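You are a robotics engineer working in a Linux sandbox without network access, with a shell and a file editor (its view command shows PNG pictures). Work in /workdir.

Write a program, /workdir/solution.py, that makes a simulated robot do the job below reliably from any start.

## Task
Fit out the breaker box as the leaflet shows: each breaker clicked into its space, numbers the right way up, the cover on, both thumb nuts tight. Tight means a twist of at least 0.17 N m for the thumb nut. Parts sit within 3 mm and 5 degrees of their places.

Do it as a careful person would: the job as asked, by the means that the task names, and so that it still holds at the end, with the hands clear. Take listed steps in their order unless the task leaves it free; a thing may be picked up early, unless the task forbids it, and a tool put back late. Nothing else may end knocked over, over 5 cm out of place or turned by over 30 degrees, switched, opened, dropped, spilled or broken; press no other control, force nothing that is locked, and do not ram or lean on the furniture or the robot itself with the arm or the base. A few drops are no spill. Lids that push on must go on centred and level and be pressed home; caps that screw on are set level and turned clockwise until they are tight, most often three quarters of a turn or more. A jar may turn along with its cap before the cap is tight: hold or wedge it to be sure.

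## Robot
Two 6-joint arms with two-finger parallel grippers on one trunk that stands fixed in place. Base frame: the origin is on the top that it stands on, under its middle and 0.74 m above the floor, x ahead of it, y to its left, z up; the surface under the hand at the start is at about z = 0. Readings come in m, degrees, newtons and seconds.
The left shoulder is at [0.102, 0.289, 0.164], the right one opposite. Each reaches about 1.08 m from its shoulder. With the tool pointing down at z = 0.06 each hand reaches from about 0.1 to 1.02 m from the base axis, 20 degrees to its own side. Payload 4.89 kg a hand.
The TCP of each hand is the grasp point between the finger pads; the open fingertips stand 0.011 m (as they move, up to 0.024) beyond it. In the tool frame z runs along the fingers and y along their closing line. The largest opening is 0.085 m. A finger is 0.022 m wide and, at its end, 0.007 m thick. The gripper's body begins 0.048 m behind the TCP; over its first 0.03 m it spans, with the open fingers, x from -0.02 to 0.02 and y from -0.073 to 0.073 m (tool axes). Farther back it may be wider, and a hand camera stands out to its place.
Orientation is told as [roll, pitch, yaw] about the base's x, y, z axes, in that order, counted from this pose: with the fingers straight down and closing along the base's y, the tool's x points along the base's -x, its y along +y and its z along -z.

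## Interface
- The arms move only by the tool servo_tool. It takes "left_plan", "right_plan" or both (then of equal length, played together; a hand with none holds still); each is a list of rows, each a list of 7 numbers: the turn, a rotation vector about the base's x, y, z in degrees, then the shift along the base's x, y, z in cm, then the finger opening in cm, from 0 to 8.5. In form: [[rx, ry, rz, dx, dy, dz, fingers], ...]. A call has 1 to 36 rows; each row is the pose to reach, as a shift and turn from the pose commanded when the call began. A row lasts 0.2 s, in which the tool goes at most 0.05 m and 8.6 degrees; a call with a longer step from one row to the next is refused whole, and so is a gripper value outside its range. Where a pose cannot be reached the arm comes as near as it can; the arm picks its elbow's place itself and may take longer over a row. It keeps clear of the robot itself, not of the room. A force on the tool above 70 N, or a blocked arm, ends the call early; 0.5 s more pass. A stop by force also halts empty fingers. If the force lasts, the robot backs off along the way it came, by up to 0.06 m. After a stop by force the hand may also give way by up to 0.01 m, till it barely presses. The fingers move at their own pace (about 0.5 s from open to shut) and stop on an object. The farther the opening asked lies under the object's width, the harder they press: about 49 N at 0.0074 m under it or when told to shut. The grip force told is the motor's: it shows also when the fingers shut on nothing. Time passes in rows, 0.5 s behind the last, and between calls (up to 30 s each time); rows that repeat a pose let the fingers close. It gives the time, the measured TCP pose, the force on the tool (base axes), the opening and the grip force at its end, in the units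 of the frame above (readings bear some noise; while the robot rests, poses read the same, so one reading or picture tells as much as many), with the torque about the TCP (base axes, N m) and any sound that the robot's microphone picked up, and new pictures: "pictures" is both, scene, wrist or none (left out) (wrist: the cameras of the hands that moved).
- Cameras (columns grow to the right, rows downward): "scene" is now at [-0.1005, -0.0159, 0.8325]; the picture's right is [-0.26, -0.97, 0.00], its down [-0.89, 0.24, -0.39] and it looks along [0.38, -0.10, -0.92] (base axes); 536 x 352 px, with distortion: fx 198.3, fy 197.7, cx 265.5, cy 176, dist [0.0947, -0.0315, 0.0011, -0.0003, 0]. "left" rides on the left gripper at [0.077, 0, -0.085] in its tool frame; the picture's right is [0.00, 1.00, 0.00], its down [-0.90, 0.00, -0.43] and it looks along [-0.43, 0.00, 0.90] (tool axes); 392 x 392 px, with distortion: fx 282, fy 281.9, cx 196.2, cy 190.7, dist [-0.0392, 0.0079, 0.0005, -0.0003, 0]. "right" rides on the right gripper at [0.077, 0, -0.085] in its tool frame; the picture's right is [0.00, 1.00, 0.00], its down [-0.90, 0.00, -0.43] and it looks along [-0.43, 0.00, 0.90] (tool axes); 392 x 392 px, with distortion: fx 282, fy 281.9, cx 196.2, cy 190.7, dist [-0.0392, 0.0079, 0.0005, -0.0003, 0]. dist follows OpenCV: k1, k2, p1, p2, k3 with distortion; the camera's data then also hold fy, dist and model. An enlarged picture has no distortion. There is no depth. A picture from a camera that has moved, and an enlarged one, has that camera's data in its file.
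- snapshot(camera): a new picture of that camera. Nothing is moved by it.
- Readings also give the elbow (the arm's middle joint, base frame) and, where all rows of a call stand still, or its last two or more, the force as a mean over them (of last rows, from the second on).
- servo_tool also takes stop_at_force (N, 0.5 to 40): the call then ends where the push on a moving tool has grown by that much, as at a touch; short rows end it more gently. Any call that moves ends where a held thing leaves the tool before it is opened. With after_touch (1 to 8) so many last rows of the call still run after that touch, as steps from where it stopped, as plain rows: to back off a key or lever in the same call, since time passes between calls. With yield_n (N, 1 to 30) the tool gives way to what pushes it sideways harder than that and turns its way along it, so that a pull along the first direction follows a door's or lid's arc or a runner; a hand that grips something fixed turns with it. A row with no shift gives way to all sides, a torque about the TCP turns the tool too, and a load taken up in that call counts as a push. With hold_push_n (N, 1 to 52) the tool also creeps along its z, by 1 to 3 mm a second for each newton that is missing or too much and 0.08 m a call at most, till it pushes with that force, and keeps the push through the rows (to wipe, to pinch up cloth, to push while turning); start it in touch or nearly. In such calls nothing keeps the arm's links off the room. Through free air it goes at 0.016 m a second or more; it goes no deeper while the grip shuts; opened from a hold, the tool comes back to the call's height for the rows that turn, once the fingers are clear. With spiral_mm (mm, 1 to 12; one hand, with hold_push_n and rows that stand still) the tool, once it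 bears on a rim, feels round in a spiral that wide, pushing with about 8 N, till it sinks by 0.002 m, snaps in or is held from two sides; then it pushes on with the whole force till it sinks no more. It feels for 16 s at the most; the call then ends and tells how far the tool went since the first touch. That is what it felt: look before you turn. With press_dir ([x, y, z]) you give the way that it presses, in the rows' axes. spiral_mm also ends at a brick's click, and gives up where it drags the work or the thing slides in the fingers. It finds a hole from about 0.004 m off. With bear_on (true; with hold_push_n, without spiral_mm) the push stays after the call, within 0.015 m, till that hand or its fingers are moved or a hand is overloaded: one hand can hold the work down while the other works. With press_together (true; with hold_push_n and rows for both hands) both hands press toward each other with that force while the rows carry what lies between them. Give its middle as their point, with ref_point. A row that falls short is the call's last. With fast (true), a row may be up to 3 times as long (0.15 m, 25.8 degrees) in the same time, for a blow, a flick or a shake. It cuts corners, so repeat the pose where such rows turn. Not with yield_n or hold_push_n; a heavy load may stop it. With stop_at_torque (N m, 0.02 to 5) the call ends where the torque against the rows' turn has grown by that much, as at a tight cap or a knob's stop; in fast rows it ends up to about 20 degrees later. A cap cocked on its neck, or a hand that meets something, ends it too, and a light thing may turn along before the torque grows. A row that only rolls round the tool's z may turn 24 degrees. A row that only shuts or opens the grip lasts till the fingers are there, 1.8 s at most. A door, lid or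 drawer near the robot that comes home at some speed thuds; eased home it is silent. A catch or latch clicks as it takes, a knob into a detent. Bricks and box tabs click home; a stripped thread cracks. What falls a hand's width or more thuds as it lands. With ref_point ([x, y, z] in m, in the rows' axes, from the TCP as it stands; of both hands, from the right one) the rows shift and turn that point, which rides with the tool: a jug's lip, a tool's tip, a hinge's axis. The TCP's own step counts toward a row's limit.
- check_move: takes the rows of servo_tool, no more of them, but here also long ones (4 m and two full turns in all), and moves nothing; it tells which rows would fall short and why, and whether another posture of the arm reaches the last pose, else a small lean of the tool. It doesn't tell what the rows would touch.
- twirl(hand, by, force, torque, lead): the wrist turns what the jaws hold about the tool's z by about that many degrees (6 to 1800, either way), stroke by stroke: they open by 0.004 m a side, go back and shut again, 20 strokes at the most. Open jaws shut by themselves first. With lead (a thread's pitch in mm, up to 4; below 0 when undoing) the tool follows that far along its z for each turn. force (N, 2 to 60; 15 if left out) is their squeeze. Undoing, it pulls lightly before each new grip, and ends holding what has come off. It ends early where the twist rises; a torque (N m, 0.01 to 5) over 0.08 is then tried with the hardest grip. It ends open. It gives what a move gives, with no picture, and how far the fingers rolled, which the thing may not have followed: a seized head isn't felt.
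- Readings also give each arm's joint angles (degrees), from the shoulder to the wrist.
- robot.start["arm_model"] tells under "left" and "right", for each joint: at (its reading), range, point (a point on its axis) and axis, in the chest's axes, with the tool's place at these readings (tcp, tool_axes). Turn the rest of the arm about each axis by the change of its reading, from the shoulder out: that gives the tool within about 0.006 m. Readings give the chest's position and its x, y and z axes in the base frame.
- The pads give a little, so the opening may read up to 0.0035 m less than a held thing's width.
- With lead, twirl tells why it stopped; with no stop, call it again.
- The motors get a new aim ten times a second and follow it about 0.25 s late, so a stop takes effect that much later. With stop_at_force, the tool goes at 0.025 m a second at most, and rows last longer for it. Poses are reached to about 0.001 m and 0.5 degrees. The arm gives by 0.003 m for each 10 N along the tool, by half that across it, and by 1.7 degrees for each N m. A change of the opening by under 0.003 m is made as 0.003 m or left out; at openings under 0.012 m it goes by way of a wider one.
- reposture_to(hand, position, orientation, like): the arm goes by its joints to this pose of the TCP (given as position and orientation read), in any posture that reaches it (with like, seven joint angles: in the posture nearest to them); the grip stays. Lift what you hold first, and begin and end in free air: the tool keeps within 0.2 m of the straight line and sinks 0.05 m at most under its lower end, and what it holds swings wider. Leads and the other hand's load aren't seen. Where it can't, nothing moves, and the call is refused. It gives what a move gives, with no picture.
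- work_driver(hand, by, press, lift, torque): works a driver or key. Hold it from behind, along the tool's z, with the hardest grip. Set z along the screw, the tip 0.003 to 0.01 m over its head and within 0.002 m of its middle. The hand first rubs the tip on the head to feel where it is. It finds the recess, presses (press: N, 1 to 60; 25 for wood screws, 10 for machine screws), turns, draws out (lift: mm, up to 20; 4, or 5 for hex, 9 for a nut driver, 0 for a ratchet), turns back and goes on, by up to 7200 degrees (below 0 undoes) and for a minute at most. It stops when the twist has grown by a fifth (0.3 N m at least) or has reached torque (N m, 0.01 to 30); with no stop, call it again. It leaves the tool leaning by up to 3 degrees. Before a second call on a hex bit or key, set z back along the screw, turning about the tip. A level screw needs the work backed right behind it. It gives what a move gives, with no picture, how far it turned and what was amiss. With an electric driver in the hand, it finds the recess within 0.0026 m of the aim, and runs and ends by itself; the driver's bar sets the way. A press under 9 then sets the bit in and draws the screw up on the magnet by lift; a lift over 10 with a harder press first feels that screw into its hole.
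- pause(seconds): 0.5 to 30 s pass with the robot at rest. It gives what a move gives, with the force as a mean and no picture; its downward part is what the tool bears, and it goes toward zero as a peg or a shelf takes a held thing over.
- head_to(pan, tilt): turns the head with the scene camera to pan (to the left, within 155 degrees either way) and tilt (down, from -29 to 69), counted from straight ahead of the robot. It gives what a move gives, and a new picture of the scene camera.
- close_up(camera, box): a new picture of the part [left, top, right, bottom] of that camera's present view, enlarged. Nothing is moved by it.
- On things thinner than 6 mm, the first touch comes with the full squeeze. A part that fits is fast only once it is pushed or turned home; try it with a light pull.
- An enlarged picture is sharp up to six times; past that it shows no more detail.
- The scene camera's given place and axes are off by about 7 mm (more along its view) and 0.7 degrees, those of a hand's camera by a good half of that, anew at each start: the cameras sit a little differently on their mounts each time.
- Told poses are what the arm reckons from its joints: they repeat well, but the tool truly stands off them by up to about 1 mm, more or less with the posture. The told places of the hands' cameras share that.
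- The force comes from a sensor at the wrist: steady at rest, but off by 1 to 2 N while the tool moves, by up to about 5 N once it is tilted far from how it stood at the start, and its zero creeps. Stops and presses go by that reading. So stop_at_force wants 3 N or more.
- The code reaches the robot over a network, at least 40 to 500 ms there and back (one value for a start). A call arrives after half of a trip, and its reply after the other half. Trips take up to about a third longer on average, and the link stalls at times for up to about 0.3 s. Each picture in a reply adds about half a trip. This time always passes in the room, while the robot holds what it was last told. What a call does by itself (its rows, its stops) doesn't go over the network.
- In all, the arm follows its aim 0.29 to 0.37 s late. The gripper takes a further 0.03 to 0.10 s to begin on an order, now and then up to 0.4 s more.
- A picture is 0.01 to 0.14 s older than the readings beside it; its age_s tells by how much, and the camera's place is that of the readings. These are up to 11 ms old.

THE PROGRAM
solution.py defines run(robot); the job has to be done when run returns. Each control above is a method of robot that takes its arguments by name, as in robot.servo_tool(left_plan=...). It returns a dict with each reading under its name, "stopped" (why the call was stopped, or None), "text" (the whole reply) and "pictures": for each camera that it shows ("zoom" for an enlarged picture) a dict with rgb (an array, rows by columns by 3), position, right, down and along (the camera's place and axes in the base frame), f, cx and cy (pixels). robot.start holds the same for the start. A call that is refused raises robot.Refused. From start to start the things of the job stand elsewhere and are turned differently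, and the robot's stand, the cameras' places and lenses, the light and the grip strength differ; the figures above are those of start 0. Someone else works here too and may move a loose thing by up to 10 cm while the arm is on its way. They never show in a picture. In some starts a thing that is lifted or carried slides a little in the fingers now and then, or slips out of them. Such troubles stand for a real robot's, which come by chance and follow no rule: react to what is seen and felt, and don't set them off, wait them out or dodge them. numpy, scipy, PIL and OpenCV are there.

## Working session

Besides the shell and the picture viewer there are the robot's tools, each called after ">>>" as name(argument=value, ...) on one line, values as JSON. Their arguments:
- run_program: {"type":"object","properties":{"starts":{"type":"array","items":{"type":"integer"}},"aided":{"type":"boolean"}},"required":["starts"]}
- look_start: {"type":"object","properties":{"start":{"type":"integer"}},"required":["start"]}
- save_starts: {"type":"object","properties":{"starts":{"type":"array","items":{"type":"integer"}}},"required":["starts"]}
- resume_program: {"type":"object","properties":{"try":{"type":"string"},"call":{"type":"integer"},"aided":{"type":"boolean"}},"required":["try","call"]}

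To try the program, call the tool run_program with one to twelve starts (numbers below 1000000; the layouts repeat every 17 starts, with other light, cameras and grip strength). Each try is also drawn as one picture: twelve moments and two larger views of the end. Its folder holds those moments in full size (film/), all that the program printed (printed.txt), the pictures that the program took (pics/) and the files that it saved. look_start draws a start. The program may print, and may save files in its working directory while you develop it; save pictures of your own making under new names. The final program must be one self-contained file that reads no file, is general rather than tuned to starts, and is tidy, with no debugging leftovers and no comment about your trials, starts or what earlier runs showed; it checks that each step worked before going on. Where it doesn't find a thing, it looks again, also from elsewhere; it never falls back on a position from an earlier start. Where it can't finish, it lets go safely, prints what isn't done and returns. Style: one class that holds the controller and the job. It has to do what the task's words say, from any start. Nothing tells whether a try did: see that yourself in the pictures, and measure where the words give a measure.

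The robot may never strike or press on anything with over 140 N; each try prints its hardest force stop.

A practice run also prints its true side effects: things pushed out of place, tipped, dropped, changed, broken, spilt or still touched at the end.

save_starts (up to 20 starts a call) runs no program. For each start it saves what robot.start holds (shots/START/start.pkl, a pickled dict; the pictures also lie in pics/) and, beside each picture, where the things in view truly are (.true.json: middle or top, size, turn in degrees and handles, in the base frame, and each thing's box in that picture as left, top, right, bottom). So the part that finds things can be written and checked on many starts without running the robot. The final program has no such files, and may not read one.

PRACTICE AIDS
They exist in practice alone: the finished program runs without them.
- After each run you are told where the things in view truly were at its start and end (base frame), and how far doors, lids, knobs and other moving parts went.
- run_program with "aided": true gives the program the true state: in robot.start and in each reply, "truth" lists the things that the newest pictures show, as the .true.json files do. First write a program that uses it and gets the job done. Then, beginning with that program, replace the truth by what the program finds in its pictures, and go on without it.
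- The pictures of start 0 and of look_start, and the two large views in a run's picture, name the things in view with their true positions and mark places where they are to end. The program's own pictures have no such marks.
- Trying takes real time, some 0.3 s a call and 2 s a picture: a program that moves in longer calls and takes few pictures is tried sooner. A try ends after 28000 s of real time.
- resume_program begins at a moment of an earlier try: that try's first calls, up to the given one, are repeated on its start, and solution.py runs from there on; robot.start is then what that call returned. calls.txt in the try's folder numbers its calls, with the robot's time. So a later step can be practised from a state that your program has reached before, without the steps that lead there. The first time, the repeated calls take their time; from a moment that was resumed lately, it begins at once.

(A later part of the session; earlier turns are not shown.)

```bash
cd /workdir; cat src/50_find.py src/80_job.py
```

```text
    # ------------------------------------------------------------------ finding the things

    def middle(self, thing):
        return self.carry(thing.pose, thing.model.middle)

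    def lowest(self, model, pose):
        return self.carry(pose, model.marks[:, :3])[:, 2].min()

    def forget(self, *things):
        self.things = [thing for thing in self.things if not any(thing is other for other in things)]

    def loose(self, *kinds):
        """The known parts that are neither fitted nor held."""
        return [thing for thing in self.things if thing.kind in (kinds or self.PARTS) and thing.seat is None
                and not any(arm.load and arm.load.thing is thing for arm in self.arms)]

    def missing(self, kinds):
        """The parts of these kinds whose whereabouts aren't known."""
        return [kind for kind in dict.fromkeys(kinds)
                for _ in range(self.PARTS.get(kind, 1) - sum(thing.kind == kind for thing in self.things))]

    def distinct(self, model, poses, count):
        """The first poses of a ranked list that differ from one another."""
        middles, left, chosen = poses[:, :3, :3] @ model.middle + poses[:, :3, 3], np.ones(len(poses), bool), []
        while left.any() and len(chosen) < count:
            first = left.argmax()
            chosen.append(poses[first])
            alike = poses[:, :3, 2] @ poses[first, :3, 2] > 0.94
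            if model is not self.models["nut"]:
                alike &= abs(poses[:, :3, 1] @ poses[first, :3, 1]) > 0.94
            left &= ~(alike & (np.linalg.norm(middles - middles[first], axis=1) < 2.5 * model.step))
        return chosen

    def level(self, model, pose):
        """The nearest pose that has one of the model's faces flat, turned about the model's middle."""
        axis = abs(pose[2, :3]).argmax()
        turn = Rotation.align_vectors([0, 0, 1], pose[:3, axis] * np.sign(pose[2, axis]))[0].as_rotvec(degrees=True)
        middle = self.carry(pose, model.middle)
        return self.frame(middle, turn) @ self.shifted(pose, -middle)

    def settled(self, model, pose):
        """A fitted pose put right: what is nearly level is level, and nothing lies under the table's top."""
        if self.apart(pose, self.level(model, pose))[1] < model.flat:
            pose = self.level(model, pose)
        return self.shifted(pose, (0, 0, max(0.0, -self.lowest(model, pose))))

    def detect(self, kinds, views, area, fallen=False):
        """Adds the best things of the listed kinds that the views show in an area, none inside another."""
        known, found, added = self.obstacles(), [], []
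        for kind in sorted(set(kinds)):
            model = self.models[kind]
            maps = [self.evidence(view, known, model.step) for view in views]
            turns = [self.frame(turn=(0, 0, yaw)) @ rest for rest in model.rests for yaw in model.yaws]
            poses = self.search(model, views, maps, area, turns, model.step)
            guesses = [(pose, model.spread) for pose in self.distinct(model, poses, 3 + 4 * kinds.count(kind))]
            if fallen:
                levers = [self.placed(thing.pose, thing.model.solids[-1:]) for thing in self.things
                          if thing.kind in self.BREAKERS]
                maps = [self.evidence(view, np.vstack([self.table, *levers]), model.step) for view in views]
                poses = self.search_fallen(model, views, maps, area)
                guesses += [(pose, (6, 6, 6, 10, 10, 10)) for pose in self.distinct(model, poses, 20)]
            for pose, spread in guesses:
                reaches = model.step * np.array([1100, 900, 700, 500, 350, 300])
                pose, support, count = self.fit(model, pose, views, spread, reaches, known)
                if count > 0.2 * len(model.marks) and (support > 0.5 or not fallen):
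                    colour = np.average([self.rate(model, pose[None], *seen)[0] for seen in zip(views, maps)], weights=[
                        1 + len(self.visible_marks(model, pose, view, known)) for view in views])
                    found.append((min(support + colour, 3 * support), kind, self.settled(model, pose)))
        wanted = list(kinds)
        for merit, kind, pose in sorted(found, key=lambda entry: -entry[0]):
            model = self.models[kind]
            solids, middle = self.placed(pose, model.solids), self.carry(pose, model.middle)
            taken = any(np.linalg.norm(self.middle(thing) - middle) < 0.018 for thing in self.loose())
            sunk = self.gap(solids, self.obstacles()[1:]) < -0.008 * merit
            if kind in wanted and merit > 1.15 and not taken and not sunk:
                wanted.remove(kind)
                added.append(self.add(kind, pose))
        return added

    def overview(self, area, height=0.0):
        """A view of an area from the head, with both arms out of the way."""
        for arm in self.arms:
            self.park(arm)
        return self.picture(self.head, np.array(list(itertools.product(area[:2], area[2:], (0, height)))))

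    def nearer_arm(self, point):
        return self.arms[int(point[1] < 0)]

    @staticmethod
    def around(point, reach):
        return np.repeat(point[:2], 2) + reach * np.array([-1, 1, -1, 1])

    def find_near(self, kinds, point):
        """Looks for missing parts, however they may lie, round a point: with the head and from three sides."""
        area, point = self.around(point, 0.16), point * [1, 1, 0]
        views = [self.overview(area, 0.08)] + self.look(self.nearer_arm(point), point, 0.335, 3)
        self.detect(self.missing(kinds), views, area, fallen=True)

    def find(self, kinds):
        """Looks for the missing parts of these kinds all over the table, first with the head alone."""
        first = "left" if kinds[0] in self.BREAKERS else "right"
        for area in sorted(self.AREAS.values(), key=lambda area: area is not self.AREAS[first]):
            if self.missing(kinds):
                views = [self.overview(area)]
                guesses = self.detect(self.missing(kinds), views, area)
                if sum(thing.kind in self.BREAKERS for thing in guesses) > 1:
                    points = np.array([self.middle(thing) for thing in guesses])
                    centre = (points.min(0) + points.max(0)) / 2
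                    views += self.look(self.nearer_arm(centre), centre, 0.38, 3)
                    self.forget(*guesses)
                    for _ in range(2):
                        self.detect(self.missing(kinds), views, area)

    def search_order(self, start):
        """Where to look for a missing part, in turn: everywhere with the head (None), then round these points."""
        grid = np.array(list(itertools.product((0.02, 0.28, 0.54), np.linspace(-0.52, 0.52, 5), [0])))
        return [None, *sorted([self.box.pose[:3, 3], *grid], key=lambda point: np.linalg.norm(point - start))]

    def search_on(self, kind):
        """Takes the next step in the search for a part."""
        if not self.unsearched:
            raise LookupError(f"no {kind} is to be seen")
        point = self.unsearched.pop(0)
        if point is None:
            self.find([kind])
        else:
            self.find_near([kind], point)

    def refit(self, thing, views, least=0.1):
        """Fits a part anew to close views. Tells whether they confirm it; None if they show too little of it."""
        model, others = thing.model, self.obstacles(thing)
        pose, support, count = self.fit(model, thing.pose, views, model.spread, (6, 5, 4, 3, 2, 1.5), others)
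        if count < least * len(model.marks) * len(views):
            return None
        same, twin = (self.fit(model, guess, views, model.spread, (2, 1.5, 1.2), others)
                      for guess in (pose, pose @ model.twin))
        pose, support, _ = twin if twin[1] > same[1] + 0.04 * thing.sure else same
        if support < 0.5:
            return False
        thing.pose, thing.sure = self.settled(model, pose), True
        return True

    def close_views(self, arm, thing):
        size = np.linalg.norm(thing.model.solids[:, 12:14], axis=1).max()
        views = self.look(arm, self.middle(thing), 0.17 + 1.1 * size, 2)
        if not views:
            raise RuntimeError(f"the {arm.name} hand can't get a view of the {thing.kind}")
        return views

    def inspect(self, arm, thing):
        """Looks at a part and what lies around it from close by, and seeks anew what isn't where it was."""
        centre, views = self.middle(thing), self.close_views(arm, thing)
        nearby = [other for other in self.loose() if np.linalg.norm(self.middle(other) - centre) < 0.15]
        verdicts = [(other, self.refit(other, views, 0.1 if other is thing else 0.25)) for other in nearby]
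        gone = [other for other, verdict in verdicts if verdict is False or (verdict is None and other is thing)]
        self.forget(*gone)
        found = self.detect([other.kind for other in gone], views, self.around(centre, 0.13))
        if len(found) < sum(other.sure for other in gone):
            self.lost = centre
        thing.inspected = arm

    # ------------------------------------------------------------------ keeping track of the box

    def fitted(self):
        return [thing for thing in self.things if thing.seat is not None]

    def assembly(self):
        """The box with all that has been fitted, as one model, and the solids of everything else."""
        parts = [(np.eye(4), self.box.model)] + [(thing.seat, thing.model) for thing in self.fitted()]
        held = [self.placed(self.tool(arm) @ arm.load.pose, arm.load.thing.model.solids)
                for arm in self.arms if arm.load]
        return self.joined(parts), np.vstack([self.obstacles(self.box, *self.fitted()), *held])

    def move_box(self, pose):
        self.box.pose = pose
        for thing in self.fitted():
            thing.pose = pose @ thing.seat

    def seek_box(self, views, reach, turn):
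        """The best rough pose of the box within some distance and degrees of where it was."""
        model, others = self.assembly()
        maps = [self.evidence(view, others, 0.008) for view in views]
        level = self.shifted(self.box.pose, self.box.pose[:3, 3] * [-1, -1, 0])
        turns = [self.frame(turn=(0, 0, yaw)) @ level for yaw in range(-turn, turn + 1, 2)]
        return self.search(model, views, maps, self.around(self.box.pose[:3, 3], reach), turns, 0.003 + reach / 40)[0]

    def calibrate(self, arm):
        """Measures the box and the mount of a hand's camera together, from views all round."""
        def measure(guess):
            arm.mount = self.CAMERA_MOUNT.copy()
            pose, support, _ = self.fit(self.box.model, guess, views, (15, 15, 3, 0.3, 0.3, 3),
                                        (11, 9, 7, 5, 4, 3, 2, 1.5, 1.5), camera=arm)
            return support, pose, arm.mount

        views = self.look(arm, self.box.pose[:3, 3] + [0, 0, 0.02], 0.29, 5, sight_angle=15, tool_angle=55)
        if len(views) < 3:
            return False
        guesses = [self.seek_box(some, 0.025, 4) for some in (views, views[-1:])]
        support, pose, mount = max((measure(guess @ self.frame(turn=(0, 0, yaw)))
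                                    for guess in guesses for yaw in (0, 180)), key=lambda result: result[0])
        arm.mount = mount if support > 0.6 else self.CAMERA_MOUNT.copy()
        if support > 0.6:
            self.move_box(self.frame(pose[:3, 3], (0, 0, np.degrees(np.arctan2(pose[1, 0], pose[0, 0])))))
        return support > 0.6

    def calibrate_head(self, rough):
        """Corrects the head camera's pose by the box, which it saw at a rough pose and the hands have measured."""
        view = self.overview(self.AREAS["middle"])
        eye = self.eye(view)
        seen, true = (self.unit(pose[:3, 3] - eye[:3, 3]) @ eye[:3, :3] for pose in (rough, self.box.pose))
        self.head.mount = self.frame(turn=np.degrees(self.cross(seen, true)))
        if self.fit(self.box.model, self.box.pose, [view], [0.01] * 6, (6, 5, 4, 3, 2, 2), camera=self.head)[1] < 0.7:
            self.head.mount = np.eye(4)

    def check_box(self, views):
        """Brings the box's pose up to date from views of a hand. Tells whether they show it."""
        model, others = self.assembly()
        best = self.fit(model, self.box.pose, views, (2, 2, 0.02, 0.002, 0.002, 1), (3, 2, 1.5, 1.2), others)
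        if best[1] < 0.55:
            best = max(best, self.fit(model, self.seek_box(views, 0.11, 40), views, (8, 8, 0.02, 0.002, 0.002, 3),
                                      (8, 6, 4, 3, 2, 1.5, 1.2), others), key=lambda result: result[1])
        self.box_known = best[1] > 0.45
        if self.box_known:
            self.move_box(best[0])
        return self.box_known

    def find_box(self):
        """Finds the box again, with the head and then from close by."""
        centre = self.seek_box([self.overview(self.AREAS["middle"])], 0.13, 44)[:3, 3]
        if not self.check_box(self.look(self.nearer_arm(centre), centre, 0.3, 2)):
            raise RuntimeError("the box isn't in sight")

    def survey(self):
        """Finds the leaflet, the box and the parts, and calibrates the cameras."""
        for arm in self.arms:
            if not self.parked(arm):
                self.draw_in(arm)
        for (pan, tilt), name in itertools.product(((0, 66), (0, 60), (15, 63)), ("middle", "left", "right")):
            self.turn_head(pan, tilt)
            self.forget(*self.things)
            self.detect(["leaflet"], [self.overview((0.3, 0.7, -0.35, 0.35), 0.3)], (0.3, 0.65, -0.3, 0.3))
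            for self.box in self.detect(["box"], [self.overview(self.AREAS[name])], self.AREAS[name]):
                rough = self.box.pose
                if all(self.calibrate(arm) for arm in self.arms[::-1]):
                    self.calibrate_head(rough)
                    self.find(["cover", "nut"])
                    self.find(self.BREAKERS)
                    return self.map_table()
        raise LookupError("the box wasn't found")

    def map_table(self):
        """Notes how far the table surely reaches, and where the boards under the parts make it uneven."""
        points = np.vstack([self.carry(thing.pose, thing.model.marks[:, :3]) for thing in self.things]
                           + [arm.base + [0, 0.06 * np.sign(arm.base[1]), 0] for arm in self.arms])
        self.surface = np.column_stack([points.min(0), points.max(0)])[:2].ravel() + [0.04, -0.01, 0.04, -0.04]
        if self.loose(*self.BREAKERS):
            points = np.vstack([self.carry(thing.pose, thing.model.marks[:, :3])
                                for thing in self.loose(*self.BREAKERS)]) * 1000
            low, high = points.min(0) - 10, points.max(0) + 10
            self.uneven.append(self.blocks([(low[0], high[0], low[1], high[1], 0, 9)]))
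        for cover in self.loose("cover"):
            floor = self.shifted(cover.pose, (0, 0, -cover.pose[2, 3]))
            rack = self.blocks([(-110, 110, -147, 88, 0, 9), (-72, -58, -80, 80, 0, 21), (58, 72, -80, 80, 0, 21)])
            self.furniture = np.vstack([self.furniture, self.placed(floor, rack)])

    # ------------------------------------------------------------------ the job

    def make_move(self, move):
        """Carries out a planned move: to a free spot or into a seat."""
        arm, thing = move.arm, move.thing
        if thing.kind == "cover" and move.seat is not None and not self.on_box(thing):
            self.preview(arm, self.box.pose @ move.seat @ move.grasp.pose)
        self.pick(arm, thing, move.grasp)
        if move.seat is None:
            return self.set_down(arm, move.place)
        fit_in = {"cover": self.lay_cover, "nut": self.screw_nut}.get(thing.kind, self.plug_breaker)
        for _ in range(3):
            self.heard = ""
            if fit_in(arm, move.seat):
                self.let_go(arm)
                return self.confirm(arm, thing, move.seat)
            self.raise_load(arm)
        raise RuntimeError(f"the {thing.kind} doesn't go into its place")

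    def raise_load(self, arm):
        """Draws the load straight up till it is higher than the box and all in it."""
        bottom = self.lowest(arm.load.thing.model, arm.aim @ arm.load.pose)
        self.slide(arm, self.shifted(arm.aim, (0, 0, max(0.0, 0.092 - bottom))), step=0.01)

    def confirm(self, arm, thing, seat):
        """Books a part as fitted. A breaker has clicked and a nut is tight; the cover must be seen to be down."""
        thing.pose = self.box.pose @ seat
        if thing.kind == "cover":
            if not self.refit(thing, self.close_views(arm, thing)):
                raise RuntimeError("the cover isn't where it was put")
            points = thing.model.marks[:, :3]
            if (self.carry(thing.pose, points) - self.carry(self.box.pose @ seat, points))[:, 2].max() > 0.003:
                raise RuntimeError("the cover isn't right down")
        thing.seat = seat
        self.move_box(self.box.pose)
        if thing.kind in self.BREAKERS:
            self.check_box([self.picture(arm)])

    def attempt(self, action, *arguments):
        """Does something that may go wrong. Tells whether it went well."""
        try:
            action(*arguments)
        except (RuntimeError, ValueError, self.robot.Refused) as trouble:
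            self.mishap(trouble)
            return False
        return True

    def mishap(self, trouble):
        print(f"Trouble: {trouble}.")

    def put_away(self, arm):
        """Sets the load down on a free spot, upright if that can be done, or else back where it was taken from."""
        load, thing = arm.load, arm.load.thing
        self.raise_load(arm)
        thing.pose, spots = self.tool(arm) @ load.pose, self.free_spots(thing)
        holds = [(self.present_grasp(arm), Record(cost=0, hover=self.angles(arm)))]
        places = (place for rest in (np.eye(4), *self.rests(thing)) if thing.kind != "cover"
                  for _, place in self.set_downs(arm, thing, thing.pose, holds, rest, spots))
        self.set_down(arm, next(places, load.origin))

    def lower_load(self, arm):
        """The last way to empty a hand: lowers the load where it is till it touches, and lets go."""
        height = self.lowest(arm.load.thing.model, arm.aim @ arm.load.pose)
        self.slide(arm, self.shifted(arm.aim, (0, 0, -height - 0.005)), step=0.004, stop_at_force=4)
        self.let_go(arm)

    def draw_clear(self, arm):
        """Draws an empty hand back along its fingers and up, out from among the things."""
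        if arm.aim[2, 3] < 0.14:
            self.set_grip(arm, arm.grip)
            self.slide(arm, arm.aim @ self.frame((0, 0, -self.HOVER)), step=0.02)
        if self.lost is not None and not self.parked(arm):
            self.slide(arm, self.shifted(arm.aim, (0, 0, max(0.0, 0.2 - arm.aim[2, 3]))))

    def recover(self):
        """After a mishap: empties the hands and draws them clear."""
        for arm in self.arms:
            arm.aim = self.tool(arm)
            for way in (self.put_away, self.put_away, self.put_away, self.lower_load):
                if arm.load:
                    self.attempt(way, arm)
            self.attempt(self.draw_clear, arm)

    def on_box(self, thing):
        """Whether some of a thing lies in the box or over it."""
        points = self.carry(np.linalg.inv(self.box.pose) @ thing.pose, thing.model.marks[:, :3])
        return (abs(points[:, :2]) < (0.122, 0.082)).all(1).any()

    def advance(self, kind, seats):
        """Does the next thing toward seating a part: looks for it, looks at it closely, or moves something.

        What has fallen into the box is taken out first.
        """
        if not self.box_known:
            self.find_box()
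        if self.lost is not None:
            self.find_near(self.PARTS, self.lost)
            self.unsearched, self.lost = self.search_order(self.lost), None
        things = [thing for thing in self.loose() if self.on_box(thing)][:1] or self.loose(kind)
        if not things:
            return self.search_on(kind)
        move = self.plan(things, seats if things[0].kind == kind else [])
        unseen = [thing for thing in things if thing.inspected is None]
        if move is None and not unseen:
            self.lost = self.middle(things[0])
            self.forget(things[0])
            raise RuntimeError(f"no hand can take hold of the {things[0].kind}")
        if move is None:
            self.inspect(self.nearer_arm(self.middle(unseen[0])), unseen[0])
        elif move.thing.inspected is not move.arm:
            self.inspect(move.arm, move.thing)
        else:
            move.thing.inspected, move.thing.failures = None, move.thing.failures + 1
            self.make_move(move)
            move.thing.failures -= 1

    def install(self, kind, seats):
        """Fits one part of a kind into one of the given seats, moving it or its neighbours first where need be."""
        count, patience = len(self.fitted()), 100
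        self.unsearched = self.search_order(self.box.pose[:3, 3])
        while len(self.fitted()) == count:
            if patience < 0 or self.state["time_s"] > self.TIME_LIMIT:
                raise LookupError(f"no way was found to bring the {kind} to its place")
            patience -= 1
            if not self.attempt(self.advance, kind, seats):
                patience -= 5
                self.recover()

    def steps(self):
        """The leaflet's steps in their order: a name, the kind of part, and its seats in the box's frame."""
        for kind in self.BREAKERS:
            for number, (wanted, x) in enumerate(self.SPACES, 1):
                if wanted == kind:
                    yield f"the {kind} breaker in space {number}", kind, [self.frame((x / 1000, 0, 0.011))]
        yield "the cover", "cover", [self.frame((0, 0, 0.056), (0, 0, yaw)) for yaw in (0, 180)]
        for name, y in (("the upper nut", 0.068), ("the lower nut", -0.068)):
            yield name, "nut", [self.frame((0, y, 0.058), (0, 0, yaw)) for yaw in range(0, 360, 45)]

    def work(self):
        left = list(self.steps())
        try:
            if not any(self.attempt(self.survey) for _ in range(3)):
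                raise LookupError("the table couldn't be looked over")
            while left:
                self.install(*left[0][1:])
                left.pop(0)
            print("Done: the breakers have clicked in, the cover is on and both nuts are tight.")
        except LookupError as trouble:
            print(f"Stopped, as {trouble}. Not done: {', '.join(step[0] for step in left)}.")
            self.recover()
        for arm in self.arms:
            self.attempt(self.park, arm)


def run(robot):
    BreakerBoxJob(robot).work()
```

```bash
cd /workdir; cat tmp/vv.py; python tmp/vv.py tmp/a.png 2 2 028_start219:14 028_start219:99 028_start219:114 028_start219:102; ls runs/028_start219 | head -20; cat src/10_core.py | head -120
```

```text
# vv.py out cols scale run:id ...
import sys,pickle,cv2,numpy as np
out,cols,sc=sys.argv[1],int(sys.argv[2]),float(sys.argv[3]); ims=[]
for a in sys.argv[4:]:
    r,i=a.split(':'); r=r if '_' in r else '021_start'+r
    d=pickle.load(open('/workdir/runs/%s/v%03d.pkl'%(r,int(i)),'rb')); im=d['rgb'][:,:,::-1]
    im=cv2.resize(im,None,fx=sc*392/im.shape[0],fy=sc*392/im.shape[0],interpolation=cv2.INTER_CUBIC); im=(255*(im/255.)**0.75).astype(np.uint8)
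    cv2.putText(im,a,(3,14),0,0.45,(0,255,255),1); ims.append(im)
h=max(i.shape[0] for i in ims);w=max(i.shape[1] for i in ims)
ims=[cv2.copyMakeBorder(i,0,h-i.shape[0],0,w-i.shape[1],0) for i in ims]
while len(ims)%cols: ims.append(ims[0]*0)
cv2.imwrite(out,np.vstack([np.hstack(ims[i:i+cols]) for i in range(0,len(ims),cols)]))
calls.txt
film
film.png
log.txt
pics
printed.txt
solution.py
start.pkl
state0042.pkl
state0084.pkl
state0107.pkl
state0129.pkl
state0151.pkl
state0203.pkl
state0244.pkl
state0287.pkl
state0314.pkl
state0340.pkl
v001.pkl
v002.pkl
"""Fits out a breaker box: seven breakers, the cover and two thumb nuts.

Lengths are in metres unless a name or comment says mm; poses are 4 x 4 matrices in the base frame.
A solid is a rounded cuboid, kept as one row: centre (3), axes (9), half sizes (3), radius (1).
"""
import itertools
from types import SimpleNamespace as Record

import cv2
import numpy as np
from scipy.spatial.transform import Rotation


class BreakerBoxJob:
    """The controller of the two arms, their cameras' geometry, and the job itself."""

    TOOL_DOWN = np.diag([-1.0, 1.0, -1.0, 1.0])
    CAMERA_MOUNT = np.array([[0, -0.90273, -0.43021, 0.077], [1, 0, 0, 0],
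                             [0, -0.43021, 0.90273, -0.085], [0, 0, 0, 1]])
    WIDE = 0.085
    ROW_STEP, ROW_TURN, ROWS_PER_CALL = 0.047, 8.2, 34
    TRAVEL_GAPS, SELF_GAP, HOVER, TOUCH_DOWN = (0.018, 0.013, 0.015, 0), 0.006, 0.06, (0, 0, 0.003)
    NUT_TORQUES, TIME_LIMIT = (0.32, 0.26, 0.21), 5000
    TINTS = ("wood", "grey", "dark", "light", "red", "yellow", "blue", "copper", "brass")
    SPACES = (("ground-fault", -88.9), ("single", -63.5), ("double", -25.4), ("ground-fault", 12.7),
              ("single", 38.1), ("single", 63.5), ("ground-fault", 88.9))
    BREAKERS = ("double", "ground-fault", "single")
    PARTS = {"double": 1, "ground-fault": 3, "single": 3, "cover": 1, "nut": 2}
    AREAS = {"left": (0.0, 0.58, 0.0, 0.56), "middle": (0.03, 0.6, -0.3, 0.3), "right": (-0.08, 0.52, -0.6, -0.05),
             "far left": (0.3, 0.8, 0.1, 0.7), "far right": (0.3, 0.8, -0.7, -0.1), "near": (-0.2, 0.2, -0.35, 0.35)}

    def __init__(self, robot):
        self.robot = robot
        self.state, self.heard = robot.start, ""
        self.random = np.random.default_rng(0)
        self.arms = [self.make_arm(name) for name in ("left", "right")]
        self.head = Record(name="scene", mount=np.eye(4), wood=None, pose=None)
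        self.things, self.box, self.box_known = [], None, True
        self.lost, self.unsearched = None, []
        self.surface, self.uneven = None, []
        self.table = self.blocks([(-2000, 2000, -2000, 2000, -100, 0)])
        self.furniture = self.blocks([(500, 900, -700, -120, 400, 520), (455, 900, -1000, -560, 0, 1200),
                                      (-600, 900, -1400, -1020, 0, 1200)])
        self.mast = np.array([self.capsule((0, 0, 0), (0, 0, 0.12), 0.05), *self.blocks([(-40, 60, -25, 25, 90, 170)]),
                              self.capsule((-0.03, 0, 0.16), (-0.15, 0, 0.72), 0.035),
                              self.capsule((-0.15, 0, 0.76), (-0.12, 0, 0.87), 0.08)])
        self.guard = self.blocks([(-8, 8, -49, 49, -40, 2), (-9, 9, -73, 73, -88, -47), (40, 87, -10, 10, -96, -86)])
        self.models = {"double": self.breaker_model(25.1, "dark", "red"),
                       "ground-fault": self.breaker_model(12.4, "light", "yellow"),
                       "single": self.breaker_model(12.4, "dark", "blue"), "box": self.box_model(),
                       "cover": self.cover_model(), "nut": self.nut_model(), "leaflet": self.leaflet_model()}

    # ------------------------------------------------------------------ geometry

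    @staticmethod
    def frame(shift=(0, 0, 0), turn=(0, 0, 0)):
        """A pose from a shift and a rotation vector in degrees."""
        pose = np.eye(4)
        pose[:3, :3] = cv2.Rodrigues(np.radians(np.array(turn, float)))[0]
        pose[:3, 3] = shift
        return pose

    @staticmethod
    def carry(pose, points):
        return points @ pose[:3, :3].T + pose[:3, 3]

    @staticmethod
    def shifted(pose, shift):
        moved = pose.copy()
        moved[:3, 3] += shift
        return moved

    @staticmethod
    def difference(first, second):
        """The shift and the turn (a rotation vector in degrees) that lead from one pose to another."""
        turn = Rotation.from_matrix(second[:3, :3] @ first[:3, :3].T).as_rotvec(degrees=True)
        return second[:3, 3] - first[:3, 3], turn

    @staticmethod
    def apart(first, second):
        """The distance and the angle in degrees between two poses."""
        cosine = (np.sum(first[:3, :3] * second[:3, :3]) - 1) / 2
        return np.linalg.norm(first[:3, 3] - second[:3, 3]), np.degrees(np.arccos(min(1.0, max(-1.0, cosine))))

    @staticmethod
    def cross(a, b):
        return a[..., [1, 2, 0]] * b[..., [2, 0, 1]] - a[..., [2, 0, 1]] * b[..., [1, 2, 0]]

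    @staticmethod
    def unit(vectors):
        return vectors / (np.linalg.norm(vectors, axis=-1, keepdims=True) + 1e-12)

    @staticmethod
    def blocks(extents):
        """Solids from (x0, x1, y0, y1, z0, z1) in mm."""
        ends = np.array(extents, float).reshape(-1, 3, 2) / 1000
        axes = np.tile(np.eye(3).ravel(), (len(ends), 1))
        return np.column_stack([ends.mean(2), axes, abs(ends[:, :, 1] - ends[:, :, 0]) / 2, np.zeros(len(ends))])

    @staticmethod
    def capsule(start, end, radius):
        half = (np.array(end, float) - start) / 2
        length = np.sqrt(half @ half)
        x, y, z = half / length
        flat = np.hypot(x, y)
        c, s = (x / flat, y / flat) if flat > 1e-6 else (1.0, 0.0)
        return np.array([*(start + half), -s, -z * c, x, c, -z * s, y, 0, flat, z, 0, 0, length, radius])

    def placed(self, pose, solids):
        axes = (pose[:3, :3] @ solids[:, 3:12].reshape(-1, 3, 3)).reshape(-1, 9)
        return np.column_stack([self.carry(pose, solids[:, :3]), axes, solids[:, 12:]])

    def gap(self, first, second, enough=0.04):
        """The least distance between two sets of solids, told up to `enough`; below zero they overlap."""
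        turns = second[:, 3:12].reshape(-1, 3, 3)
        local = (first[None, :, :3] - second[:, None, :3]) @ turns
        coarse = np.linalg.norm(np.maximum(abs(local) - second[:, None, 12:15], 0), axis=2)
        j, i = np.nonzero(coarse - second[:, 15:] - np.linalg.norm(first[:, 12:15], axis=1) - first[:, 15] < enough)
        if not len(i):
            return enough
```

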